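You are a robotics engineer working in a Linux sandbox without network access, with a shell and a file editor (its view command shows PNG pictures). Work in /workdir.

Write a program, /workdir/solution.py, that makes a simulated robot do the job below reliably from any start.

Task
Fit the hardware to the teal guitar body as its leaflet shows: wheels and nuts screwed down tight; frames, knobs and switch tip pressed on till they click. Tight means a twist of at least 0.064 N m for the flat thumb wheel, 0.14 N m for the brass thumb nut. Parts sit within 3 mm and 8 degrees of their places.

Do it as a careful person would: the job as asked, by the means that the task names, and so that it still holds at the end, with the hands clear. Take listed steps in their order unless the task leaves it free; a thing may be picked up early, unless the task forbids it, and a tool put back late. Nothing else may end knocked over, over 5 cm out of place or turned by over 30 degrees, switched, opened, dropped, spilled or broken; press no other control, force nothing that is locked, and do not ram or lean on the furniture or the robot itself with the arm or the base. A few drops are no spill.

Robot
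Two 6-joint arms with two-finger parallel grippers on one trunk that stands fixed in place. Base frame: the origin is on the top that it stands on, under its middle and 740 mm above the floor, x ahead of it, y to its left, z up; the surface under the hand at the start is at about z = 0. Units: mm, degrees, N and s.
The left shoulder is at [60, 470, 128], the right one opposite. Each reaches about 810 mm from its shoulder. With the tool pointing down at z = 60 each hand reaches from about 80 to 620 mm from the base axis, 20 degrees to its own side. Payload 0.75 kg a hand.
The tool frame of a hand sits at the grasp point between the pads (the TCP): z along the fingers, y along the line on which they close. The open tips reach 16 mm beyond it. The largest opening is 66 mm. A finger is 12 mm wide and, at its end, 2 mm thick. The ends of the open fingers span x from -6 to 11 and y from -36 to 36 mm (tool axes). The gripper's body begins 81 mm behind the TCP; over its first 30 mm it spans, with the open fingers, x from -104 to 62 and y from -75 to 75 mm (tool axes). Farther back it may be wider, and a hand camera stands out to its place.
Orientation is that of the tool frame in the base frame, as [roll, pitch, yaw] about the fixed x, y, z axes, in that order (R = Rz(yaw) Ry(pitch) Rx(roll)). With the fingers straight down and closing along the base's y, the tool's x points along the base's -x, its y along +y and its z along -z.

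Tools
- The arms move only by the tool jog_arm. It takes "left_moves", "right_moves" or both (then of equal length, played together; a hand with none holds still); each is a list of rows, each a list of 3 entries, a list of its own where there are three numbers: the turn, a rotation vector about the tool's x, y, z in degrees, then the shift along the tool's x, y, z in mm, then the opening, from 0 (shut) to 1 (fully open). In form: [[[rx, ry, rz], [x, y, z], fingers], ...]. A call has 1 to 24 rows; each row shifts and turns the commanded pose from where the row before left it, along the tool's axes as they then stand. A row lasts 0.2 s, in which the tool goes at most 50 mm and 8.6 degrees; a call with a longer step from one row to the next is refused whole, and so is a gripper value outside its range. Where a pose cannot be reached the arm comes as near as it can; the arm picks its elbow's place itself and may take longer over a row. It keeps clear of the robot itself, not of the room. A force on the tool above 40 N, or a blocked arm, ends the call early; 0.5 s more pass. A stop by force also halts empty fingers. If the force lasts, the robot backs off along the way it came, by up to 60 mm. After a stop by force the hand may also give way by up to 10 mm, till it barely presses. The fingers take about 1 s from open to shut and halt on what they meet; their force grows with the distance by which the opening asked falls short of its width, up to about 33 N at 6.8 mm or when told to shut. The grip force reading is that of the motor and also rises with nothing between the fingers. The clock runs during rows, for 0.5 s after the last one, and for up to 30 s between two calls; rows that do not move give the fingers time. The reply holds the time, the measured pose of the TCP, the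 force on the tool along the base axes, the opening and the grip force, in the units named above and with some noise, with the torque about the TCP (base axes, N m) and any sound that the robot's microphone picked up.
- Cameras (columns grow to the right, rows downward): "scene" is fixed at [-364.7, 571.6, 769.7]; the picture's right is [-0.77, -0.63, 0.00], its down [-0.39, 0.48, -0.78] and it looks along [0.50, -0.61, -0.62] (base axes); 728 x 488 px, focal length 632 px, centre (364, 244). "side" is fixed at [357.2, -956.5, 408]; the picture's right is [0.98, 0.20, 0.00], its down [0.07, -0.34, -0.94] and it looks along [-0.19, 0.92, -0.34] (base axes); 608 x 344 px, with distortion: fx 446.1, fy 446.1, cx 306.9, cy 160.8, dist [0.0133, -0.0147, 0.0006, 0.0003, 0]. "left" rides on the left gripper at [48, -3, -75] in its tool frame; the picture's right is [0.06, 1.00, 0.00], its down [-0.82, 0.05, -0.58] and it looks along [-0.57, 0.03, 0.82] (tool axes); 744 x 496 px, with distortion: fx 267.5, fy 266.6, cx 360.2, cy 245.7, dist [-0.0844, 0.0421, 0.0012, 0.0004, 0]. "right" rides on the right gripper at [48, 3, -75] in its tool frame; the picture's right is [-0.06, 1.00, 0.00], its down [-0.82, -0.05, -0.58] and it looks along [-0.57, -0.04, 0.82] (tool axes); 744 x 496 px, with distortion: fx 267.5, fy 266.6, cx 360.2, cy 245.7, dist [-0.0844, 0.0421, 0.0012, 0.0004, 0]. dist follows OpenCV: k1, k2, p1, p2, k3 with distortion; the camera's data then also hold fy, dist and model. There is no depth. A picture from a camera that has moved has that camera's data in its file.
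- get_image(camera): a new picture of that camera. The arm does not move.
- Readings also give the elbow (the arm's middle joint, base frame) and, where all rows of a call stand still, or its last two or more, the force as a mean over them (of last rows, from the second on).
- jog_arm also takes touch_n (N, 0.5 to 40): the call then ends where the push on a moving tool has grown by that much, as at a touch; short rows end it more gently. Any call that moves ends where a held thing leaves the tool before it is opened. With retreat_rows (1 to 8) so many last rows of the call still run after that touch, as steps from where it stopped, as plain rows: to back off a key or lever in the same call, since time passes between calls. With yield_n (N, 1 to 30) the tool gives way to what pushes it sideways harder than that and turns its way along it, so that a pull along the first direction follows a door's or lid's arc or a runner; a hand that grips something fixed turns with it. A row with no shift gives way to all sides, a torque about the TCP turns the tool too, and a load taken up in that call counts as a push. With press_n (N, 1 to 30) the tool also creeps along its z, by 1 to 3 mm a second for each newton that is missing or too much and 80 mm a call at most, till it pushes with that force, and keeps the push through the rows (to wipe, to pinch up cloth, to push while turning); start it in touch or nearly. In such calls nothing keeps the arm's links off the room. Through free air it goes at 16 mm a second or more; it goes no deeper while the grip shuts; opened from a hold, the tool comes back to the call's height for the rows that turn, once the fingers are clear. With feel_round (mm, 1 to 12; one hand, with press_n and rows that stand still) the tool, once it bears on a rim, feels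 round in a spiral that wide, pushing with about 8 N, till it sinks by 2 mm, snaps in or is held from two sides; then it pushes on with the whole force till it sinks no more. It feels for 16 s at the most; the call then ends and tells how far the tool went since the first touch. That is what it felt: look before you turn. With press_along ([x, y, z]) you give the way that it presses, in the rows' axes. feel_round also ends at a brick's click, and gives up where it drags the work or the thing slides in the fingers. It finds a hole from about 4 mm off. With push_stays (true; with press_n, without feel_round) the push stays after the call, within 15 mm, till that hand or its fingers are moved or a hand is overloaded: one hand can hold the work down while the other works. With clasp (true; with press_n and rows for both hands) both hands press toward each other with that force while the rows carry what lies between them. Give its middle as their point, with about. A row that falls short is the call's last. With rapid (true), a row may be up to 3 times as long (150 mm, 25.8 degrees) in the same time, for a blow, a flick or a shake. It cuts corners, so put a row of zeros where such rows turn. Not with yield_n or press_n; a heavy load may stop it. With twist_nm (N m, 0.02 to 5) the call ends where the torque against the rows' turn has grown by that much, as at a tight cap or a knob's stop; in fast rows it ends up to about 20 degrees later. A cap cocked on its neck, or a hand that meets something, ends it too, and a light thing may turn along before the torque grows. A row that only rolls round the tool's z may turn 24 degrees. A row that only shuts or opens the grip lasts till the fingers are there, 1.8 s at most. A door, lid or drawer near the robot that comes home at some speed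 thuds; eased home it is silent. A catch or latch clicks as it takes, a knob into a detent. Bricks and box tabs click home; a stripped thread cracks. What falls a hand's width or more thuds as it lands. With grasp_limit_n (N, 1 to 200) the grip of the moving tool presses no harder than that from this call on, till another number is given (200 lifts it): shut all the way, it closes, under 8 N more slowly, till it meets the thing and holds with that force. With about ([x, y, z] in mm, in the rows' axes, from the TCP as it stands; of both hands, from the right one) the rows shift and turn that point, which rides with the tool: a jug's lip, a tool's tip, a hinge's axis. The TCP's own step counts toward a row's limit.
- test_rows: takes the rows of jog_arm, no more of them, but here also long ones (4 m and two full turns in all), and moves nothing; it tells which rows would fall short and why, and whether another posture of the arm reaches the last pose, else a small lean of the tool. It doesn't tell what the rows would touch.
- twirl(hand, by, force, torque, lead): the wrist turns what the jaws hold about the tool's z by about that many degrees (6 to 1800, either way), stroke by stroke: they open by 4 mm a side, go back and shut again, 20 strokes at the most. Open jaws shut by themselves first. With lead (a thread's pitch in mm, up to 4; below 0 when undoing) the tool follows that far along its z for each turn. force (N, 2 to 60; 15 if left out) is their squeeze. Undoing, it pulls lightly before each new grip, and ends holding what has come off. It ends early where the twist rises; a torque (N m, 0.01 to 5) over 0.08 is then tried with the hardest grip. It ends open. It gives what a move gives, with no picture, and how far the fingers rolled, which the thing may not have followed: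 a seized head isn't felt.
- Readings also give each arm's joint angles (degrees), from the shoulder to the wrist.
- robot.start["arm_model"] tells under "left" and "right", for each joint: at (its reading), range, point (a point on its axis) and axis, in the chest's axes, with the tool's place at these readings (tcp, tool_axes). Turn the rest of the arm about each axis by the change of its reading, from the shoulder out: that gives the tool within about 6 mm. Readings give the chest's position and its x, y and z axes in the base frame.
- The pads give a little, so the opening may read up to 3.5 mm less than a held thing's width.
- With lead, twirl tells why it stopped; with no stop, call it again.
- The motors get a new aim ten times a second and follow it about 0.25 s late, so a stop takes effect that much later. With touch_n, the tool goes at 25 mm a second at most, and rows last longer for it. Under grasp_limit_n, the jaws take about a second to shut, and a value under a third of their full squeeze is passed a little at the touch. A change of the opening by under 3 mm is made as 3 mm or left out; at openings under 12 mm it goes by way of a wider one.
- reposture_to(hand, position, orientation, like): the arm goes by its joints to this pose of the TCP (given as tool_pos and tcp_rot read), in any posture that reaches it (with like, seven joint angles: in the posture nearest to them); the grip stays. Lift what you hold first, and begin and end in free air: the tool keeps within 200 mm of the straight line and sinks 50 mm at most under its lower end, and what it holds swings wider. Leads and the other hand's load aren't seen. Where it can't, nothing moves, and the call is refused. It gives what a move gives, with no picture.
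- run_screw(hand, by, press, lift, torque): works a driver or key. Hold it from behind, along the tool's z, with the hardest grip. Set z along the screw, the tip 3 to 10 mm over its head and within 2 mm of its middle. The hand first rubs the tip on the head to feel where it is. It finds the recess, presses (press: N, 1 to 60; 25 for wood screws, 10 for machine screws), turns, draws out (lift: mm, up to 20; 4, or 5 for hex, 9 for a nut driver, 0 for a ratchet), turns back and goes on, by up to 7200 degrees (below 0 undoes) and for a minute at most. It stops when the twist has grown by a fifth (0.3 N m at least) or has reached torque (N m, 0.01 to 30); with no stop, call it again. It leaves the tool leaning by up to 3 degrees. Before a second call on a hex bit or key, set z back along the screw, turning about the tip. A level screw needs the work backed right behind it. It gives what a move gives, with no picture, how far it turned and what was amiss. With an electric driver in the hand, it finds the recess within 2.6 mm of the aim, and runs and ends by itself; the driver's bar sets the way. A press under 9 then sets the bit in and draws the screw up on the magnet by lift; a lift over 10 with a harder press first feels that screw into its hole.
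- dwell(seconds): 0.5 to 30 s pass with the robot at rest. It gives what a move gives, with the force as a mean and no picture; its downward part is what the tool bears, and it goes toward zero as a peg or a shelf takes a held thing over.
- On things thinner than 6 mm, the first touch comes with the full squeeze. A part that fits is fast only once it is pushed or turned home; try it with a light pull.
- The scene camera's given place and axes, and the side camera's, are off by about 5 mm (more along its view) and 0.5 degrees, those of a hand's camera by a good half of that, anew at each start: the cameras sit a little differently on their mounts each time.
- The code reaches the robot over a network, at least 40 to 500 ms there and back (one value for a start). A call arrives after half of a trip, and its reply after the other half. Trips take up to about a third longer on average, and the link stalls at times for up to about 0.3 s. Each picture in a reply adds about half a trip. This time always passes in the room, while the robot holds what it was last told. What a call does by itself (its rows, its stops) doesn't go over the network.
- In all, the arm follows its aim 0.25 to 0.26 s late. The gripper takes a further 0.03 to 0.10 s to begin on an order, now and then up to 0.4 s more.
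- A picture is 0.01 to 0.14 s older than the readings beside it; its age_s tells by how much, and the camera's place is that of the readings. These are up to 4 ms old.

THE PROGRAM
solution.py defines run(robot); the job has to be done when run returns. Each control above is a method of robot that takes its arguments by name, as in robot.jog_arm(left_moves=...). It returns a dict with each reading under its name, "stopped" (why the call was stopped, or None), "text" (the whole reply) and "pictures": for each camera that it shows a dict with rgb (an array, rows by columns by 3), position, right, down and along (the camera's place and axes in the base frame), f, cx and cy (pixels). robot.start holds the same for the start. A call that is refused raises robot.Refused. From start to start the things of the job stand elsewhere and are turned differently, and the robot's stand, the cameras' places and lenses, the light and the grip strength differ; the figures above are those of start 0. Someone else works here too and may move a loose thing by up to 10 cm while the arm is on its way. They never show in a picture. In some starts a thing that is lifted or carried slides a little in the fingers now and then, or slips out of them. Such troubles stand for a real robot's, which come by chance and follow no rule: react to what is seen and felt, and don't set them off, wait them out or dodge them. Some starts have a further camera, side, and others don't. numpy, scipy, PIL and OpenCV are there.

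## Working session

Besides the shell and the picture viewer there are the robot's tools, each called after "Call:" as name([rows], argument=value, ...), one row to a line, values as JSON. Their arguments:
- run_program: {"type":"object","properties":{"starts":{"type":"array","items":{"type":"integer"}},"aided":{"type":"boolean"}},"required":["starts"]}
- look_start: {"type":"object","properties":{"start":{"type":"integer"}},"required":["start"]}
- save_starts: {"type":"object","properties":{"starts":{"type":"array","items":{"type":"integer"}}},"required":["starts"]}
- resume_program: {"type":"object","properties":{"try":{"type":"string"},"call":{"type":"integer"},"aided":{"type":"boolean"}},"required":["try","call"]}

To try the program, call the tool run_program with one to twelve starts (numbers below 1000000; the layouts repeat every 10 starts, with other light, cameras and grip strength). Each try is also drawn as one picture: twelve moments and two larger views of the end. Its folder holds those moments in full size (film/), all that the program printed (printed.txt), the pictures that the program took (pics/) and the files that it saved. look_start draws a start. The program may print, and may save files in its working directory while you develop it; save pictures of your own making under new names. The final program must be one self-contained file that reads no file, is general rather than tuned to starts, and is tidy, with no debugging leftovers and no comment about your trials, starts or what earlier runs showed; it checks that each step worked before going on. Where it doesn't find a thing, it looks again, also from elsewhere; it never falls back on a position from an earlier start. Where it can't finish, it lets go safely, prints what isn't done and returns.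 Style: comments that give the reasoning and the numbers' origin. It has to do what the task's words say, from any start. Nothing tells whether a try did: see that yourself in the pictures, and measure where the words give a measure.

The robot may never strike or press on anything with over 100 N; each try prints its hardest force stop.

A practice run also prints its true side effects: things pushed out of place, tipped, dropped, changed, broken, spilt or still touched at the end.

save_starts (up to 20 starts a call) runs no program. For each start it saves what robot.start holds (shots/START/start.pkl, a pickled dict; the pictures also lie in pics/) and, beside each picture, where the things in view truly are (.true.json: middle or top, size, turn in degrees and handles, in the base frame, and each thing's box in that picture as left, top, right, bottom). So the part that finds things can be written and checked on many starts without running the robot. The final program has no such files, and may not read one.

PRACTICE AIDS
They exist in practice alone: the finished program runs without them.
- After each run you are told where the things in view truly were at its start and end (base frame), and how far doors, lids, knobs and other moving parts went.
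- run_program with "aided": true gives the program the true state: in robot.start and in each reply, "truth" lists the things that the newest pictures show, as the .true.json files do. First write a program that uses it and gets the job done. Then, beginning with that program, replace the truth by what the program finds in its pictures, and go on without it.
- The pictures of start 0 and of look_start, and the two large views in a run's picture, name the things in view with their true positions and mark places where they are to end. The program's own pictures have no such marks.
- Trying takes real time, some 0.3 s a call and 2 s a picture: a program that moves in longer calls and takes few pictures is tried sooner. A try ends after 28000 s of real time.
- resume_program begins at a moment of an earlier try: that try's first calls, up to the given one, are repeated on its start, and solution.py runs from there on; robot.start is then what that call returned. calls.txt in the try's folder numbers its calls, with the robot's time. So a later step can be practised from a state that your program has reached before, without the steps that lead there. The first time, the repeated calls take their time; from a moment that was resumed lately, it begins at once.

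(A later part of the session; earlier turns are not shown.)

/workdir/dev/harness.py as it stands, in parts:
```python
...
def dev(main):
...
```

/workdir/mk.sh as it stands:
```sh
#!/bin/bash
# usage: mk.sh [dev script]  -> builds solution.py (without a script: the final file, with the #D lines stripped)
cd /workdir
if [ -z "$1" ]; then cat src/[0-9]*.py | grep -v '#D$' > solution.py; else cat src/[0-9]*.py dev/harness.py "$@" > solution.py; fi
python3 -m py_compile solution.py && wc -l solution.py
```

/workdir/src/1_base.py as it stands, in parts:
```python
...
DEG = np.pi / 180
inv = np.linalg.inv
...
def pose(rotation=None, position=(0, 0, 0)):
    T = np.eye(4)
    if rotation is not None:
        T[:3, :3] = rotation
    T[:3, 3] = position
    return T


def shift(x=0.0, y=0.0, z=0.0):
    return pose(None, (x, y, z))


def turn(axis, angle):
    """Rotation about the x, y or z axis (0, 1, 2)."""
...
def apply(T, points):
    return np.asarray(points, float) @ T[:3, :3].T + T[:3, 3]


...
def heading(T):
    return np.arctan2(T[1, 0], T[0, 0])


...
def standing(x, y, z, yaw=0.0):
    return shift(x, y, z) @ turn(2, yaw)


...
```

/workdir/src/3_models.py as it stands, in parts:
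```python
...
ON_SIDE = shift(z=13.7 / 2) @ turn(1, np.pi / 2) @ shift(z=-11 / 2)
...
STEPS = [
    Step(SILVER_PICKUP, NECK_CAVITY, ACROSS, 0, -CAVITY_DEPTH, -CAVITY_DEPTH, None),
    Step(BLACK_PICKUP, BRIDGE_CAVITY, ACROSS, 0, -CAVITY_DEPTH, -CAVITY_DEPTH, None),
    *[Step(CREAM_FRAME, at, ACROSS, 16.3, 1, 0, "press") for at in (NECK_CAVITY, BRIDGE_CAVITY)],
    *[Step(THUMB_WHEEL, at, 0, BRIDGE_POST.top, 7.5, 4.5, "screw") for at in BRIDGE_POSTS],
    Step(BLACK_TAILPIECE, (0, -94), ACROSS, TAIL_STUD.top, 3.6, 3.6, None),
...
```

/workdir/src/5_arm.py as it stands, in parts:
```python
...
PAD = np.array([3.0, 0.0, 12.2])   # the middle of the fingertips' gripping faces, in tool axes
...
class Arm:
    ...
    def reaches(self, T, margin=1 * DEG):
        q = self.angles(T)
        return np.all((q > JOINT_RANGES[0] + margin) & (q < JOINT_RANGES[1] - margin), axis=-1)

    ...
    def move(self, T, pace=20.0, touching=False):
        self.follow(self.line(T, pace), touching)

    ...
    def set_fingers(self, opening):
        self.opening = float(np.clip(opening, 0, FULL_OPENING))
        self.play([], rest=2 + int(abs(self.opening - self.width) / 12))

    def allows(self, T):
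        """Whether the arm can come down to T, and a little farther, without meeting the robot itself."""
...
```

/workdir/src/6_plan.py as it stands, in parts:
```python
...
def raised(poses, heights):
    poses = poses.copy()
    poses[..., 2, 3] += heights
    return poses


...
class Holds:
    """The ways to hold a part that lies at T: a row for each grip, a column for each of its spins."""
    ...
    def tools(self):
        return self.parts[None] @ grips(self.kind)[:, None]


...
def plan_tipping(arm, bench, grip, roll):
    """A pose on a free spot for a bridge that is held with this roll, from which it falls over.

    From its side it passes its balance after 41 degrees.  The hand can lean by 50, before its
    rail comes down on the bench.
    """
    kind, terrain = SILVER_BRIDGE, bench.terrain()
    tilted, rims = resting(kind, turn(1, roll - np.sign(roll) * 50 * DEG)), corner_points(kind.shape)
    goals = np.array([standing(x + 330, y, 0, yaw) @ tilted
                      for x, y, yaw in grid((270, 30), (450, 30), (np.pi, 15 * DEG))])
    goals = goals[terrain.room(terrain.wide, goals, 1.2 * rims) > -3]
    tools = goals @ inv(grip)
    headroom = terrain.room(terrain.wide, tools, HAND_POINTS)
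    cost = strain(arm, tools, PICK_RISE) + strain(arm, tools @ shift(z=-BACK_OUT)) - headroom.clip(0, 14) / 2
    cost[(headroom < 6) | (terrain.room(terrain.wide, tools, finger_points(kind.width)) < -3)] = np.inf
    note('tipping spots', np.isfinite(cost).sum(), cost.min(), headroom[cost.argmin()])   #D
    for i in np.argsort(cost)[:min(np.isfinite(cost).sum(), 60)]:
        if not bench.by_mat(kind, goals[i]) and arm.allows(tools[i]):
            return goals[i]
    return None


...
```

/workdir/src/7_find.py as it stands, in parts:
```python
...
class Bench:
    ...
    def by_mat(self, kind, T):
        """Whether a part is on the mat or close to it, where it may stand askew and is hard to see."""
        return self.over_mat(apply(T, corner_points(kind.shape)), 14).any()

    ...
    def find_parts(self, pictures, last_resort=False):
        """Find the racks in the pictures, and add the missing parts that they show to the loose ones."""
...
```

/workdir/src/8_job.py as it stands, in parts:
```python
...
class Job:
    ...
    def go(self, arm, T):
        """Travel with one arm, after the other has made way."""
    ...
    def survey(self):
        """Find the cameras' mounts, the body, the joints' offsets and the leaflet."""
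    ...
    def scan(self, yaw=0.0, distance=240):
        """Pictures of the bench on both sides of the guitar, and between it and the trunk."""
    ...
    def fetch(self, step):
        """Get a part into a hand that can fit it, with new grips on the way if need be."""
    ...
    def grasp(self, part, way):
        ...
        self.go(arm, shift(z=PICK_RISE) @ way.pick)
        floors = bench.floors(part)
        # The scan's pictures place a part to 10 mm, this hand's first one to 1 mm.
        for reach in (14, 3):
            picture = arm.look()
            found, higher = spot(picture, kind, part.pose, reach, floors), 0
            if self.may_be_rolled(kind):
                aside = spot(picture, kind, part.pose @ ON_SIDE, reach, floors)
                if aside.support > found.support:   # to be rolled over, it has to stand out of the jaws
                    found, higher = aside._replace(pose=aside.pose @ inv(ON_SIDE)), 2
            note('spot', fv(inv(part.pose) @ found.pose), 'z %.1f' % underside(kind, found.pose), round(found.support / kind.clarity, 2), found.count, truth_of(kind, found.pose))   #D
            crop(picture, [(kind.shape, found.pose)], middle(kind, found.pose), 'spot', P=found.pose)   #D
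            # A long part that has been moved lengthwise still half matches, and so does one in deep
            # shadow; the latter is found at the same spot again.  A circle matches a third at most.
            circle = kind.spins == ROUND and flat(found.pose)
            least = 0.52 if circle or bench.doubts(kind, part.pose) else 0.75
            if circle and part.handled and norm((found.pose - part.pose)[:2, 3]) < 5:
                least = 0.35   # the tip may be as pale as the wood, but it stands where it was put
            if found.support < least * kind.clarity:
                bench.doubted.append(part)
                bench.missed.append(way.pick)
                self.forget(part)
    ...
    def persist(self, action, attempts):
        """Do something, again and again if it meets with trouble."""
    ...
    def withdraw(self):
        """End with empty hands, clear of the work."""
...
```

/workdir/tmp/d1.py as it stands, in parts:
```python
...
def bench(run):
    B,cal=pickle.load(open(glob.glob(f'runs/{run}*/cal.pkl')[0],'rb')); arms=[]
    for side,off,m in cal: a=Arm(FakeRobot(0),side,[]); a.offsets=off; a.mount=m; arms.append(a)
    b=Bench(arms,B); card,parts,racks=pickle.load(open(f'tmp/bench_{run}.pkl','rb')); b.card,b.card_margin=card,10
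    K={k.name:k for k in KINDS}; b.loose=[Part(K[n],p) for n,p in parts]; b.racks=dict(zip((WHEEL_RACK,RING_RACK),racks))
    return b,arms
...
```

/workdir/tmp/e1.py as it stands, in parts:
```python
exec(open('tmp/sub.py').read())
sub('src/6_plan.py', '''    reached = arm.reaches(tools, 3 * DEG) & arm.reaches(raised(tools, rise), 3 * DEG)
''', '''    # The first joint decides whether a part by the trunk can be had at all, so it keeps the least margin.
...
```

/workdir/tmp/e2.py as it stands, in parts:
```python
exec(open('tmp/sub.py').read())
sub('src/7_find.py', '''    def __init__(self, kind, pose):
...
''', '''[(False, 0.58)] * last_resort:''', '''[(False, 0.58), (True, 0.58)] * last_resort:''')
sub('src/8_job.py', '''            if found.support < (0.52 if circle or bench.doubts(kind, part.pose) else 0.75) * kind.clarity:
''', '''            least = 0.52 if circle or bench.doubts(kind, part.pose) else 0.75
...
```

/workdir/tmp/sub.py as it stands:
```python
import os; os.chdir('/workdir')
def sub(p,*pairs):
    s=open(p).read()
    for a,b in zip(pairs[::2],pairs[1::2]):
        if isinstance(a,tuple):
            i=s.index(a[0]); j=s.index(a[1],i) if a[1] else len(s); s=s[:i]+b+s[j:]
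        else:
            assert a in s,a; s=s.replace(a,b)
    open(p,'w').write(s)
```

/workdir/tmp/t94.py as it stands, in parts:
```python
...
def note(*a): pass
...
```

```bash
cd /workdir && grep -v 'survey\|^\[[0-9]*\]   body' runs/055_start280/notes.txt | cut -c1-190 | tail -60; cat runs/055_start280/printed.txt | tail -5
```

```text
[221] plan bridge right 0.1 (598.3 -427.7 -0.2|-0.0 0.4 148.6) tool (596.7 -430.2 19.5|0.4 0.0 -121.4) fit 
[223] spot (0.07 0.09 -1.00|-0.03 0.00 -0.30) z -1.3 0.77 98 T[603.0, -426.0] yaw -31.0 tilt 90 z [0.0, 14.0]
[226] spot (0.35 3.10 -2.81|-0.08 0.03 0.15) z -4.2 0.77 98 T[603.0, -426.0] yaw -31.0 tilt 90 z [0.0, 14.0]
[232] at grip [-0.27  0.13  1.5 ]
[233] shut 12.8 [-1.2   1.29  1.21]
[235] rolls {0: np.float64(0.46), 90: np.float64(0.31), -90: np.float64(0.56)}
[235] tipping spots 216 -6.999195424202225 14.044131095859058
[242]     lower 7.0 [-0.41  0.   -1.38] [-7.3 -1.2  2.4]
[244]     lower 7.0 [ 1.77  1.89 -1.6 ] [4.66 3.48 9.74]
[244] tipping (597.8 -243.9 4.4|0.0 -40.0 -120.0) [ 1.77  1.89 -1.6 ] [4.66 3.48 9.74]
[262]    leaning bridge (591.2 -245.3 -0.9|-0.1 -0.1 62.1) 1.03 4 gaps -0.9 -1.0
[262]    leaning bridge (591.7 -240.2 5.5|6.8 -29.8 59.7) 0.69 4 gaps 5.5 -2.3
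[262]    leaning bridge (583.8 -249.9 23.3|26.4 44.4 85.6) 0.49 4 gaps 18.3 4.9
[262]    leaning bridge (594.3 -243.7 -1.3|10.5 -14.4 61.6) 0.81 4 gaps -1.3 -10.6
[262]    leaning bridge (592.2 -240.4 3.5|6.0 -28.1 60.2) 0.71 4 gaps 3.5 -3.7
[262]    leaning bridge (480.2 -208.3 54.1|-25.0 -28.2 172.8) -0.23 1 gaps 47.6 23.2
[262]    rack (576.6 -213.6 -0.2|0.0 -0.1 176.8) 0.16 2
[262]    rack (629.3 -216.9 -0.1|0.2 0.1 2.4) 0.31 4
[262]    rack (507.6 -80.4 -0.1|0.0 -0.0 102.5) 0.19 1
[262]    rack (504.2 -79.1 0.0|0.0 0.0 104.4) 0.0 0
[262]    cand bridge (591.0 -245.3 -0.3|-0.0 -0.1 62.1) 1.02 0.0 0.7 4
[262] seek bridge ['(591.0 -245.3 -0.3|-0.0 -0.1 62.1)'] T[594.0, -243.0] yaw -118.0 tilt 0 z [0.0, 14.0]
[264] plan bridge right 5.1 (591.0 -245.3 -0.3|-0.0 -0.1 62.1) tool (594.2 -251.5 18.1|0.0 20.0 -62.9) drag (591.0 -285.3 -0.3|-0.0 -0.1 62.1)
[266] spot (0.88 -0.15 -0.79|0.04 0.12 -0.19) z -1.1 1.16 175 T[594.0, -243.0] yaw -118.0 tilt 0 z [0.0, 14.0]
[269] spot (-0.05 0.03 0.01|0.00 0.00 0.14) z -1.1 1.18 121 T[594.0, -243.0] yaw -118.0 tilt 0 z [0.0, 14.0]
[276] at grip [0.27 0.34 0.25]
[277] shut 13.0 [0.56 0.9  0.04]
[278] shoved [-1.22  6.19  0.06] [-3.4  0.8  2.5] 13.0
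[296]    leaning bridge (592.8 -277.2 -2.1|-1.4 -16.1 27.8) 1.11 4 gaps -2.0 -5.1
[296]    leaning bridge (593.4 -274.8 -5.6|6.6 -20.4 27.5) 0.97 4 gaps -5.5 -12.6
[296]    leaning bridge (592.9 -277.1 -2.0|-1.4 -17.2 27.8) 1.1 4 gaps -1.9 -5.0
[296]    leaning bridge (515.6 -141.6 43.2|25.5 -39.7 159.5) 0.19 2 gaps 37.2 6.2
[296]    leaning bridge (570.0 -139.1 20.3|-38.9 31.1 106.9) 0.12 2 gaps -73.0 -102.3
[296]    leaning bridge (589.9 -279.0 0.1|-11.1 -2.9 24.8) 0.97 4 gaps 0.2 -8.7
[296]    rack (618.5 -217.5 0.2|-0.0 -0.2 1.5) 0.37 3
[296]    rack (607.7 -212.4 0.0|0.0 -0.0 117.7) 0.31 2
[296]    rack (512.0 -162.7 0.0|0.0 0.0 100.3) 0.0 0
[296]    rack (503.0 -78.7 0.0|0.0 0.0 100.3) 0.0 0
[296]    cand bridge (589.4 -278.5 -0.6|0.0 -0.3 27.8) 0.99 0.05 0.4 4
[296] seek bridge ['(592.8 -277.2 2.9|-1.4 -16.1 27.8)'] T[593.0, -276.0] yaw -152.0 tilt 0 z [0.0, 14.0]
[297] plan bridge right 3.2 (592.8 -277.2 2.9|-1.4 -16.1 27.8) tool (586.3 -276.7 22.5|-16.1 1.4 117.4) fit 
[299] spot (-1.71 -0.46 -1.77|0.22 0.35 -0.02) z -2.0 1.13 164 T[593.0, -276.0] yaw -152.0 tilt 0 z [0.0, 14.0]
[302] spot (-2.00 0.22 -0.84|1.20 15.77 0.09) z -0.6 1.05 133 T[593.0, -276.0] yaw -152.0 tilt 0 z [0.0, 14.0]
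[303] plan bridge right 0.3 (590.4 -278.8 0.0|0.0 0.0 27.7) tool (591.8 -281.5 19.7|0.0 -0.0 -62.3) fit 
[306] spot (0.41 -0.37 -1.22|0.00 -0.00 0.08) z -1.2 1.15 127 T[593.0, -276.0] yaw -152.0 tilt 0 z [0.0, 14.0]
[309] spot (-0.19 -0.21 0.02|-0.00 0.00 0.12) z -1.2 1.1 127 T[593.0, -276.0] yaw -152.0 tilt 0 z [0.0, 14.0]
[313] at grip [-0.65  0.1  -0.43]
[314] shut 13.0 [-1.08 -0.22 -1.32]
[316] rolls {0: np.float64(0.8), 90: np.float64(0.63), -90: np.float64(0.59)}
[318] in hand (-0.14 -0.16 0.71|-0.09 -1.31 0.23) 0.89 102 w 13.0
[320] in hand (-0.11 -0.17 0.63|-0.08 -1.27 0.18) 0.86 204 w 13.0
[322] in hand (-0.11 -0.18 0.68|-0.07 -1.38 0.11) 0.84 306 w 13.0
[323] hover [ 0.21 -0.59  2.03]
[324]     lower 7.0 [ 0.34  0.71 -3.96] [0.2 1.8 1.7]
[325]     lower 7.0 [ -0.35  -0.99 -11.83] [-2.1 -1.7  0.7]
[328]     lower 7.0 [  0.54   0.24 -15.22] [ 2.54  4.35 13.19]
[330]     lower 7.0 [  0.     0.   -15.22] [ 1.25  2.79 10.19]
[330] lowered [  0.53  -0.03 -15.22] of 12.9 T[340.0, -104.0] yaw -90.0 tilt 0 z [52.0, 66.0]
[334] inspect (-0.60 -0.43 -2.22|-0.86 -0.34 -0.19) 0.95 127 T[340.0, -105.0] yaw -90.0 tilt 0 z [52.0, 66.0]
[335] real 262 cpu 94
```

View /workdir/runs/055_start280/film.png

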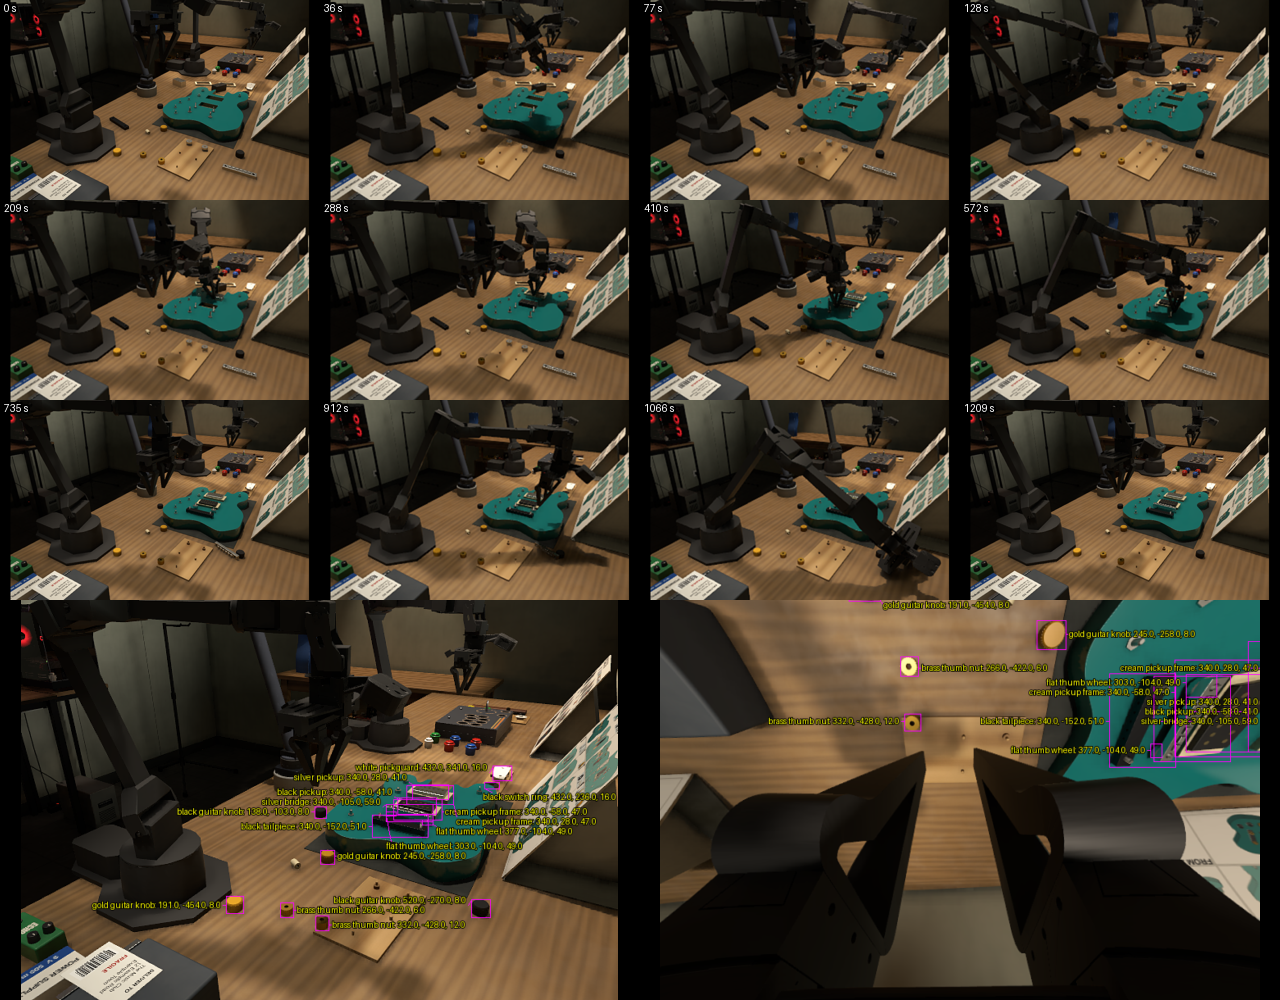

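```bash
cd /workdir && grep -v 'survey\|^\[[0-9]*\]   body\|rack (' runs/055_start280/notes.txt | awk -F'[][]' '$2>125 && $2<222' | cut -c1-190 | tail -50
```

```text
[131]    cand switch tip (515.2 -293.1 6.3|90.0 0.0 -119.1) 0.81 0.77 1.1 4
[131]    cand switch tip (411.3 314.2 12.3|90.0 0.0 -179.2) 0.7 1.85 0.9 4
[131] ===== 7 bridge  
[146]    leaning bridge (374.5 -72.5 52.6|-30.6 13.6 -4.2) 0.32 2 gaps -5.5 -21.4
[146]    leaning bridge (478.0 -270.5 0.2|-2.9 -32.4 66.4) 0.61 3 gaps -2.1 -10.6
[146]    leaning bridge (376.5 -65.5 42.0|-29.7 -7.6 8.2) 0.43 2 gaps -14.8 -31.4
[146]    leaning bridge (329.5 -69.7 19.2|-12.3 35.4 82.8) -0.9 0 gaps -37.2 -48.0
[146]    leaning bridge (332.5 -78.7 31.2|-12.3 35.4 82.8) -0.9 0 gaps -24.3 -36.4
[146]    leaning bridge (322.5 -51.7 -4.9|0.0 36.0 95.0) -0.9 0 gaps -59.2 -67.2
[146] seek bridge [] T[478.0, -274.0] yaw -102.0 tilt 90 z [0.0, 14.0]
[161]    leaning bridge (476.7 -272.8 -0.7|-1.8 -21.5 65.6) 0.58 4 gaps -2.2 -13.1
[161]    leaning bridge (322.3 -51.5 -4.9|0.0 36.0 95.0) -0.9 0 gaps -59.2 -67.2
[161]    leaning bridge (376.7 -75.2 58.0|-33.0 8.6 0.1) 0.44 4 gaps -2.0 -20.2
[161]    leaning bridge (332.3 -75.5 27.2|-12.3 35.4 82.8) -0.9 0 gaps -28.3 -40.4
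[161]    leaning bridge (328.3 -66.5 15.1|0.0 36.0 95.0) -0.9 0 gaps -39.2 -47.2
[161]    leaning bridge (374.8 -70.0 52.8|-31.4 1.9 2.9) 0.51 4 gaps -4.9 -22.4
[161]    cand bridge (473.0 -279.8 6.6|151.9 89.9 -143.4) 0.82 0.45 0.9 4
[161] seek bridge ['(473.0 -279.8 6.6|151.9 89.9 -143.4)'] T[478.0, -274.0] yaw -102.0 tilt 90 z [0.0, 14.0]
[162] plan bridge right 0.0 (475.3 -274.8 -0.2|0.0 0.1 64.7) tool (478.0 -276.1 19.5|-0.1 0.0 -25.3) fit 
[164] spot (0.77 -0.84 -2.57|-0.09 0.03 0.23) z -2.9 0.82 98 T[478.0, -274.0] yaw -102.0 tilt 90 z [0.0, 14.0]
[167] spot (-0.11 4.99 -2.79|0.01 0.05 0.03) z -5.7 0.94 98 T[478.0, -274.0] yaw -102.0 tilt 90 z [0.0, 14.0]
[171] at grip [-0.8  -0.3   2.85]
[172] shut 12.8 [-0.82  0.4   2.95]
[174] rolls {0: np.float64(0.32), 90: np.float64(0.78), -90: np.float64(0.31)}
[174] tipping spots 207 -6.5459709655902145 13.10026927399994
[180]     lower 7.0 [-0.51 -0.1  -0.54] [1.1 1.2 2. ]
[182]     lower 7.0 [ 0.43 -0.75 -2.72] [6.73 0.74 8.62]
[184]     lower 7.0 [ 2.09  0.06 -2.99] [ 2.8  -1.04 10.46]
[184] tipping (596.1 -417.8 4.4|-0.0 40.0 -30.0) [ 2.52 -0.7  -2.99] [ 2.8  -1.04 10.46]
[202]    leaning bridge (594.2 -425.2 2.1|0.5 -23.9 148.2) 0.56 4 gaps 2.2 -1.0
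[202]    leaning bridge (590.9 -422.2 11.3|1.7 -33.2 147.1) 0.6 4 gaps 11.6 6.5
[202]    leaning bridge (458.9 -313.3 55.9|-37.4 31.2 34.2) 0.1 1 gaps 44.7 24.1
[202]    leaning bridge (461.9 -283.4 23.7|-37.3 31.1 34.3) 0.11 1 gaps 14.5 -2.1
[202]    leaning bridge (454.9 -298.4 39.8|-37.4 31.2 34.2) 0.1 1 gaps 29.6 13.9
[202]    leaning bridge (464.9 -313.3 55.9|-37.3 31.1 34.2) 0.11 1 gaps 45.6 24.1
[202]    cand bridge (603.0 -430.5 6.6|177.7 89.7 -33.6) 0.87 0.11 0.8 4
[202]    cand bridge (607.9 -422.9 6.8|178.6 89.6 -32.8) 0.74 0.11 0.9 4
[202] seek bridge ['(603.0 -430.5 6.6|177.7 89.7 -33.6)'] T[603.0, -426.0] yaw -31.0 tilt 90 z [0.0, 14.0]
[203] plan bridge right 0.0 (598.4 -427.7 -0.2|0.0 0.3 148.7) tool (599.8 -425.1 19.4|-0.3 0.0 58.7) fit 
[205] spot (-0.03 0.27 -0.67|0.00 0.00 -0.24) z -1.0 0.68 98 T[603.0, -426.0] yaw -31.0 tilt 90 z [0.0, 14.0]
[220]    leaning bridge (593.5 -424.9 2.8|1.8 -26.2 147.2) 0.37 4 gaps 2.8 -1.5
[220]    leaning bridge (452.9 -283.4 23.6|-37.1 31.0 34.4) 0.1 1 gaps 14.6 -2.1
[220]    leaning bridge (458.9 -295.1 36.2|-37.1 31.1 34.3) 0.1 1 gaps 27.1 10.4
[220]    leaning bridge (450.8 -313.4 55.7|-37.2 31.2 34.3) 0.09 1 gaps 42.6 24.0
[220]    leaning bridge (445.8 -298.5 39.7|-37.2 31.3 34.3) 0.1 1 gaps 29.2 14.0
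[220]    leaning bridge (590.5 -422.8 11.1|2.0 -33.5 146.9) 0.59 4 gaps 11.3 6.1
[220]    cand bridge (603.0 -430.5 6.7|-177.3 89.6 -28.6) 0.88 0.11 0.9 4
[220]    cand bridge (606.8 -424.5 6.8|179.5 89.7 -32.0) 0.75 0.11 1.6 4
[220] seek bridge ['(603.0 -430.5 6.7|-177.3 89.6 -28.6)'] T[603.0, -426.0] yaw -31.0 tilt 90 z [0.0, 14.0]
[221] plan bridge right 0.1 (598.3 -427.7 -0.2|-0.0 0.4 148.6) tool (596.7 -430.2 19.5|0.4 0.0 -121.4) fit 
```

```bash
cd /workdir && python3 - <<'E'
exec(open('tmp/sub.py').read())
sub('src/8_job.py',
'''                if aside.support > found.support:   # to be rolled over, it has to stand out of the jaws
                    found, higher = aside._replace(pose=aside.pose @ inv(ON_SIDE)), 2
''',
'''                if aside.support > found.support:
                    # Its bare side tells little of its height, and to be tipped over it has to stand
                    # well out of the jaws.
                    T, higher = aside.pose @ inv(ON_SIDE), 2.5
                    found = aside._replace(pose=raised(T, part.pose[2, 3] - T[2, 3]))
''')
sub('src/6_plan.py',
'''    for i in np.argsort(cost)[:min(np.isfinite(cost).sum(), 60)]:
        if not bench.by_mat(kind, goals[i]) and arm.allows(tools[i]):
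            return goals[i]
    return None
''',
'''    for i in np.nonzero(np.isfinite(cost))[0]:   # it has to be seen and taken again where it falls
        fallen = standing(*goals[i][:2, 3], 0, heading(goals[i]))
        cost[i] += min(Holds(arm, terrain, kind, fallen).cost.min(), 20) + 20 * bench.by_mat(kind, fallen)
    best = np.argsort(cost)[:40]
    return next((goals[i] for i in best if np.isfinite(cost[i]) and arm.allows(tools[i])), None)
''')
E
cat > dev/roll.py <<'E'
def main(robot):
    job = Job(robot); job.survey(); job.bench.find_parts(job.scan()); step = STEPS[7]; kind = step.kind
    for k in range(3):
        job.persist(lambda: job.fetch(step), 18)
        note('FETCHED', k)
        arm = job.arm
        if k == 2: break
        side = (1, -1)[k]
        goal = plan_tipping(arm, job.bench, job.grip, side * 100 * DEG)
        if goal is None: note('no spot'); break
        tool = shift(z=22) @ goal @ turn(1, side * 14 * DEG) @ inv(job.grip)
        if not arm.reaches(shift(z=30) @ tool): tool = shift(z=22) @ goal @ turn(1, side * 6 * DEG) @ inv(job.grip)
        job.go(arm, shift(z=30) @ tool); arm.move(tool)
        arm.set_fingers(35); job.held = None; job.lost = apply(arm.tool, PAD) + (0, 0, 10)
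        arm.move(arm.tool @ shift(z=-30), 30)
        note('DROPPED', job.lost)
    job.withdraw()
run = dev(main)
E
./mk.sh dev/roll.py
```

```text
2880 solution.py
```

Call:
run_program(starts=[1,2,4,5,8,9], aided=true)

```text
start 1: the program ran to its end; ended at 423 s after 301 calls; force stops 0; side effects: none; picture: runs/056_start1/film.png
truly, at the start (base frame, mm): silver pickup middle [317.0, 229.0, 17.0], turned -28.0 degrees; black pickup middle [203.0, 268.0, 17.0], turned -9.0 degrees; silver bridge middle [135.0, -21.0, 7.0], turned 168.0 degrees; black tailpiece middle [255.0, -274.0, 6.0], turned -74.0 degrees; black switch ring middle [450.0, 240.0, 16.0], turned -90.0 degrees; white pickguard middle [449.0, 345.0, 16.0], turned -90.0 degrees; cream pickup frame middle [558.0, 315.0, 5.0], turned 170.0 degrees; cream pickup frame middle [294.0, 336.0, 5.0], turned -142.0 degrees; flat thumb wheel middle [355.0, -311.0, 15.0], turned -92.0 degrees; brass thumb nut middle [544.0, -247.0, 6.0], turned -36.0 degrees; flat thumb wheel middle [410.0, -313.0, 15.0], turned -92.0 degrees; brass thumb nut middle [72.0, -254.0, 6.0], turned 99.0 degrees; gold guitar knob middle [604.0, -350.0, 8.0], turned -155.0 degrees; gold guitar knob middle [47.0, -192.0, 8.0], turned -124.0 degrees; black guitar knob middle [133.0, -267.0, 8.0], turned -155.0 degrees; black guitar knob middle [521.0, -364.0, 8.0], turned -93.0 degrees
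truly, at the end (base frame, mm): silver pickup middle [317.0, 229.0, 17.0], turned -28.0 degrees; black pickup middle [203.0, 268.0, 17.0], turned -9.0 degrees; silver bridge middle [498.0, -422.0, 7.0], turned -91.0 degrees; black tailpiece middle [255.0, -274.0, 6.0], turned -74.0 degrees; black switch ring middle [450.0, 240.0, 16.0], turned -90.0 degrees; white pickguard middle [449.0, 345.0, 16.0], turned -90.0 degrees; cream pickup frame middle [558.0, 315.0, 5.0], turned 170.0 degrees; cream pickup frame middle [294.0, 336.0, 5.0], turned -142.0 degrees; flat thumb wheel middle [355.0, -311.0, 15.0], turned -92.0 degrees; brass thumb nut middle [544.0, -247.0, 6.0], turned -36.0 degrees; flat thumb wheel middle [410.0, -313.0, 15.0], turned -92.0 degrees; brass thumb nut middle [72.0, -254.0, 6.0], turned 99.0 degrees; gold guitar knob middle [604.0, -350.0, 8.0], turned -155.0 degrees; gold guitar knob middle [47.0, -192.0, 8.0], turned -124.0 degrees; black guitar knob middle [133.0, -267.0, 8.0], turned -155.0 degrees; black guitar knob middle [518.0, -363.0, 8.0], turned -92.0 degrees

start 2: the program ran to its end; ended at 255 s after 161 calls; force stops 0; side effects: none; picture: runs/056_start2/film.png
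truly, at the start (base frame, mm): silver pickup middle [120.0, 267.0, 17.0], turned -97.0 degrees; black pickup middle [390.0, 264.0, 17.0], turned 2.0 degrees; silver bridge middle [71.0, -316.0, 7.0], turned -71.0 degrees; black tailpiece middle [250.0, -329.0, 6.0], turned -86.0 degrees; black switch ring middle [496.0, 251.0, 16.0], turned -88.0 degrees; white pickguard middle [490.0, 356.0, 16.0], turned -88.0 degrees; cream pickup frame middle [109.0, -3.0, 5.0], turned -113.0 degrees; cream pickup frame middle [276.0, 237.0, 5.0], turned -67.0 degrees; flat thumb wheel middle [365.0, -305.0, 15.0], turned -90.0 degrees; brass thumb nut middle [328.0, -373.0, 6.0], turned 16.0 degrees; flat thumb wheel middle [420.0, -305.0, 15.0], turned -90.0 degrees; brass thumb nut middle [180.0, -263.0, 6.0], turned -74.0 degrees; gold guitar knob middle [520.0, -454.0, 8.0], turned 127.0 degrees; gold guitar knob middle [136.0, -186.0, 8.0], turned -154.0 degrees; black guitar knob middle [545.0, -349.0, 8.0], turned 35.0 degrees; black guitar knob middle [183.0, -383.0, 8.0], turned 148.0 degrees
truly, at the end (base frame, mm): silver pickup middle [120.0, 267.0, 17.0], turned -97.0 degrees; black pickup middle [390.0, 264.0, 17.0], turned 2.0 degrees; silver bridge middle [269.0, -418.0, 7.0], turned -91.0 degrees; black tailpiece middle [250.0, -329.0, 6.0], turned -86.0 degrees; black switch ring middle [496.0, 251.0, 16.0], turned -88.0 degrees; white pickguard middle [490.0, 356.0, 16.0], turned -88.0 degrees; cream pickup frame middle [109.0, -3.0, 5.0], turned -113.0 degrees; cream pickup frame middle [276.0, 237.0, 5.0], turned -67.0 degrees; flat thumb wheel middle [365.0, -305.0, 15.0], turned -90.0 degrees; brass thumb nut middle [328.0, -373.0, 6.0], turned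 16.0 degrees; flat thumb wheel middle [420.0, -305.0, 15.0], turned -90.0 degrees; brass thumb nut middle [180.0, -263.0, 6.0], turned -74.0 degrees; gold guitar knob middle [520.0, -454.0, 8.0], turned 127.0 degrees; gold guitar knob middle [136.0, -186.0, 8.0], turned -154.0 degrees; black guitar knob middle [545.0, -349.0, 8.0], turned 35.0 degrees; black guitar knob middle [183.0, -383.0, 8.0], turned 148.0 degrees

start 4: the program ran to its end; ended at 441 s after 381 calls; force stops 0; side effects: none; picture: runs/056_start4/film.png
truly, at the start (base frame, mm): silver pickup middle [112.0, 203.0, 17.0], turned 78.0 degrees; black pickup middle [263.0, 373.0, 17.0], turned -59.0 degrees; silver bridge middle [294.0, -290.0, 7.0], turned -63.0 degrees; black tailpiece middle [552.0, -360.0, 6.0], turned 5.0 degrees; black switch ring middle [479.0, 267.0, 16.0], turned -116.0 degrees; white pickguard middle [524.0, 362.0, 16.0], turned -116.0 degrees; cream pickup frame middle [354.0, 309.0, 5.0], turned 6.0 degrees; cream pickup frame middle [218.0, 280.0, 5.0], turned 65.0 degrees; flat thumb wheel middle [381.0, -333.0, 15.0], turned -91.0 degrees; brass thumb nut middle [206.0, -387.0, 6.0], turned 111.0 degrees; flat thumb wheel middle [436.0, -333.0, 15.0], turned -91.0 degrees; brass thumb nut middle [437.0, -433.0, 12.0], turned 139.0 degrees; gold guitar knob middle [118.0, -204.0, 8.0], turned 89.0 degrees; gold guitar knob middle [45.0, -307.0, 8.0], turned 28.0 degrees; black guitar knob middle [312.0, -416.0, 8.0], turned 13.0 degrees; black guitar knob middle [152.0, -317.0, 8.0], turned 23.0 degrees
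truly, at the end (base frame, mm): silver pickup middle [112.0, 203.0, 17.0], turned 78.0 degrees; black pickup middle [263.0, 373.0, 17.0], turned -59.0 degrees; silver bridge middle [328.0, -300.0, 7.0], turned -59.0 degrees; black tailpiece middle [553.0, -359.0, 6.0], turned 3.0 degrees; black switch ring middle [479.0, 267.0, 16.0], turned -116.0 degrees; white pickguard middle [524.0, 362.0, 16.0], turned -116.0 degrees; cream pickup frame middle [354.0, 309.0, 5.0], turned 6.0 degrees; cream pickup frame middle [218.0, 280.0, 5.0], turned 65.0 degrees; flat thumb wheel middle [381.0, -333.0, 15.0], turned -91.0 degrees; brass thumb nut middle [206.0, -387.0, 6.0], turned 111.0 degrees; flat thumb wheel middle [436.0, -333.0, 15.0], turned -91.0 degrees; brass thumb nut middle [437.0, -433.0, 12.0], turned 139.0 degrees; gold guitar knob middle [118.0, -204.0, 8.0], turned 89.0 degrees; gold guitar knob middle [45.0, -307.0, 8.0], turned 28.0 degrees; black guitar knob middle [312.0, -416.0, 8.0], turned 13.0 degrees; black guitar knob middle [152.0, -317.0, 8.0], turned 23.0 degrees

start 5: the program ran to its end; ended at 375 s after 258 calls; force stops 0; side effects: none; picture: runs/056_start5/film.png
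truly, at the start (base frame, mm): silver pickup middle [330.0, 239.0, 17.0], turned -125.0 degrees; black pickup middle [317.0, 393.0, 17.0], turned -52.0 degrees; silver bridge middle [131.0, -138.0, 7.0], turned 157.0 degrees; black tailpiece middle [515.0, -398.0, 6.0], turned 144.0 degrees; black switch ring middle [438.0, 228.0, 16.0], turned -88.0 degrees; white pickguard middle [433.0, 333.0, 16.0], turned -88.0 degrees; cream pickup frame middle [585.0, 360.0, 5.0], turned -134.0 degrees; cream pickup frame middle [147.0, 273.0, 5.0], turned 6.0 degrees; flat thumb wheel middle [365.0, -305.0, 15.0], turned -90.0 degrees; brass thumb nut middle [333.0, -442.0, 10.0], turned 66.0 degrees; flat thumb wheel middle [420.0, -305.0, 15.0], turned -90.0 degrees; brass thumb nut middle [523.0, -179.0, 6.0], turned -91.0 degrees; gold guitar knob middle [221.0, -373.0, 8.0], turned 99.0 degrees; gold guitar knob middle [154.0, -292.0, 8.0], turned 107.0 degrees; black guitar knob middle [213.0, -268.0, 8.0], turned -172.0 degrees; black guitar knob middle [261.0, -317.0, 8.0], turned 140.0 degrees
truly, at the end (base frame, mm): silver pickup middle [330.0, 239.0, 17.0], turned -125.0 degrees; black pickup middle [317.0, 393.0, 17.0], turned -52.0 degrees; silver bridge middle [516.0, -293.0, 7.0], turned 121.0 degrees; black tailpiece middle [515.0, -398.0, 6.0], turned 144.0 degrees; black switch ring middle [438.0, 228.0, 16.0], turned -88.0 degrees; white pickguard middle [433.0, 333.0, 16.0], turned -88.0 degrees; cream pickup frame middle [585.0, 360.0, 5.0], turned -134.0 degrees; cream pickup frame middle [147.0, 273.0, 5.0], turned 6.0 degrees; flat thumb wheel middle [365.0, -305.0, 15.0], turned -90.0 degrees; brass thumb nut middle [333.0, -442.0, 10.0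], turned 66.0 degrees; flat thumb wheel middle [420.0, -305.0, 15.0], turned -90.0 degrees; brass thumb nut middle [523.0, -179.0, 6.0], turned -91.0 degrees; gold guitar knob middle [221.0, -373.0, 8.0], turned 99.0 degrees; gold guitar knob middle [154.0, -292.0, 8.0], turned 107.0 degrees; black guitar knob middle [213.0, -268.0, 8.0], turned -172.0 degrees; black guitar knob middle [261.0, -317.0, 8.0], turned 140.0 degrees

start 8: the program ran to its end; ended at 1508 s after 1075 calls; force stops 0; side effects: none; picture: runs/056_start8/film.png
truly, at the start (base frame, mm): silver pickup middle [96.0, 89.0, 17.0], turned -127.0 degrees; black pickup middle [95.0, 297.0, 17.0], turned -166.0 degrees; silver bridge middle [249.0, -443.0, 7.0], turned 172.0 degrees; black tailpiece middle [247.0, -293.0, 6.0], turned 143.0 degrees; black switch ring middle [516.0, 269.0, 16.0], turned -63.0 degrees; white pickguard middle [467.0, 361.0, 16.0], turned -63.0 degrees; cream pickup frame middle [262.0, 274.0, 5.0], turned -91.0 degrees; cream pickup frame middle [375.0, 327.0, 5.0], turned 6.0 degrees; flat thumb wheel middle [332.0, -317.0, 15.0], turned -87.0 degrees; brass thumb nut middle [519.0, -317.0, 6.0], turned 167.0 degrees; flat thumb wheel middle [387.0, -314.0, 15.0], turned -87.0 degrees; brass thumb nut middle [384.0, -447.0, 12.0], turned -165.0 degrees; gold guitar knob middle [27.0, -160.0, 8.0], turned 134.0 degrees; gold guitar knob middle [124.0, -153.0, 8.0], turned -51.0 degrees; black guitar knob middle [172.0, -267.0, 8.0], turned -52.0 degrees; black guitar knob middle [63.0, -291.0, 8.0], turned 115.0 degrees
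truly, at the end (base frame, mm): silver pickup middle [96.0, 89.0, 17.0], turned -127.0 degrees; black pickup middle [95.0, 297.0, 17.0], turned -166.0 degrees; silver bridge middle [633.0, -436.0, 7.0], turned -29.0 degrees; black tailpiece middle [247.0, -293.0, 6.0], turned 143.0 degrees; black switch ring middle [516.0, 269.0, 16.0], turned -63.0 degrees; white pickguard middle [467.0, 361.0, 16.0], turned -63.0 degrees; cream pickup frame middle [262.0, 274.0, 5.0], turned -91.0 degrees; cream pickup frame middle [375.0, 327.0, 5.0], turned 6.0 degrees; flat thumb wheel middle [332.0, -317.0, 15.0], turned -87.0 degrees; brass thumb nut middle [519.0, -317.0, 6.0], turned 167.0 degrees; flat thumb wheel middle [387.0, -314.0, 15.0], turned -87.0 degrees; brass thumb nut middle [384.0, -447.0, 12.0], turned -165.0 degrees; gold guitar knob middle [27.0, -160.0, 8.0], turned 134.0 degrees; gold guitar knob middle [124.0, -153.0, 8.0], turned -51.0 degrees; black guitar knob middle [172.0, -267.0, 8.0], turned -52.0 degrees; black guitar knob middle [63.0, -291.0, 8.0], turned 115.0 degrees
Traceback (most recent call last):
  File "solution.py", line 2836, in run
    try: main(SPY)
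         ~~~~^^^^^
  File "solution.py", line 2866, in main
    job.persist(lambda: job.fetch(step), 18)
    ~~~~~~~~~~~^^^^^^^^^^^^^^^^^^^^^^^^^^^^^
  File "solution.py", line 2743, in persist
    return action()
  File "solution.py", line 2866, in <lambda>
    job.persist(lambda: job.fetch(step), 18)
                        ~~~~~~~~~^^^^^^
  File "solution.py", line 2262, in fetch
    self.seek(step.kind)
    ~~~~~~~~~^^^^^^^^^^^
  File "solution.py", line 2230, in seek
    raise Stuck("it is nowhere to be seen")
<run_path>.Stuck: it is nowhere to be seen

start 9: the program ran to its end; ended at 268 s after 229 calls; force stops 0; side effects: none; picture: runs/056_start9/film.png
truly, at the start (base frame, mm): silver pickup middle [64.0, 274.0, 17.0], turned 21.0 degrees; black pickup middle [87.0, 90.0, 17.0], turned -35.0 degrees; silver bridge middle [501.0, -380.0, 7.0], turned 24.0 degrees; black tailpiece middle [116.0, -132.0, 6.0], turned 70.0 degrees; black switch ring middle [504.0, 258.0, 16.0], turned -111.0 degrees; white pickguard middle [540.0, 356.0, 16.0], turned -111.0 degrees; cream pickup frame middle [289.0, 255.0, 5.0], turned 94.0 degrees; cream pickup frame middle [240.0, 384.0, 5.0], turned 112.0 degrees; flat thumb wheel middle [334.0, -330.0, 15.0], turned -93.0 degrees; brass thumb nut middle [319.0, -426.0, 12.0], turned 142.0 degrees; flat thumb wheel middle [389.0, -333.0, 15.0], turned -93.0 degrees; brass thumb nut middle [387.0, -266.0, 6.0], turned -103.0 degrees; gold guitar knob middle [257.0, -292.0, 8.0], turned -178.0 degrees; gold guitar knob middle [303.0, -266.0, 8.0], turned -24.0 degrees; black guitar knob middle [478.0, -459.0, 8.0], turned -63.0 degrees; black guitar knob middle [140.0, -280.0, 8.0], turned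 -59.0 degrees
truly, at the end (base frame, mm): silver pickup middle [64.0, 274.0, 17.0], turned 21.0 degrees; black pickup middle [87.0, 90.0, 17.0], turned -35.0 degrees; silver bridge middle [521.0, -416.0, 7.0], turned 90.0 degrees; black tailpiece middle [116.0, -132.0, 6.0], turned 70.0 degrees; black switch ring middle [504.0, 258.0, 16.0], turned -111.0 degrees; white pickguard middle [540.0, 356.0, 16.0], turned -111.0 degrees; cream pickup frame middle [289.0, 255.0, 5.0], turned 94.0 degrees; cream pickup frame middle [240.0, 384.0, 5.0], turned 112.0 degrees; flat thumb wheel middle [334.0, -330.0, 15.0], turned -93.0 degrees; brass thumb nut middle [319.0, -426.0, 12.0], turned 142.0 degrees; flat thumb wheel middle [389.0, -333.0, 15.0], turned -93.0 degrees; brass thumb nut middle [387.0, -266.0, 6.0], turned -103.0 degrees; gold guitar knob middle [257.0, -292.0, 8.0], turned -178.0 degrees; gold guitar knob middle [303.0, -266.0, 8.0], turned -24.0 degrees; black guitar knob middle [478.0, -459.0, 8.0], turned -63.0 degrees; black guitar knob middle [140.0, -280.0, 8.0], turned -59.0 degrees
```

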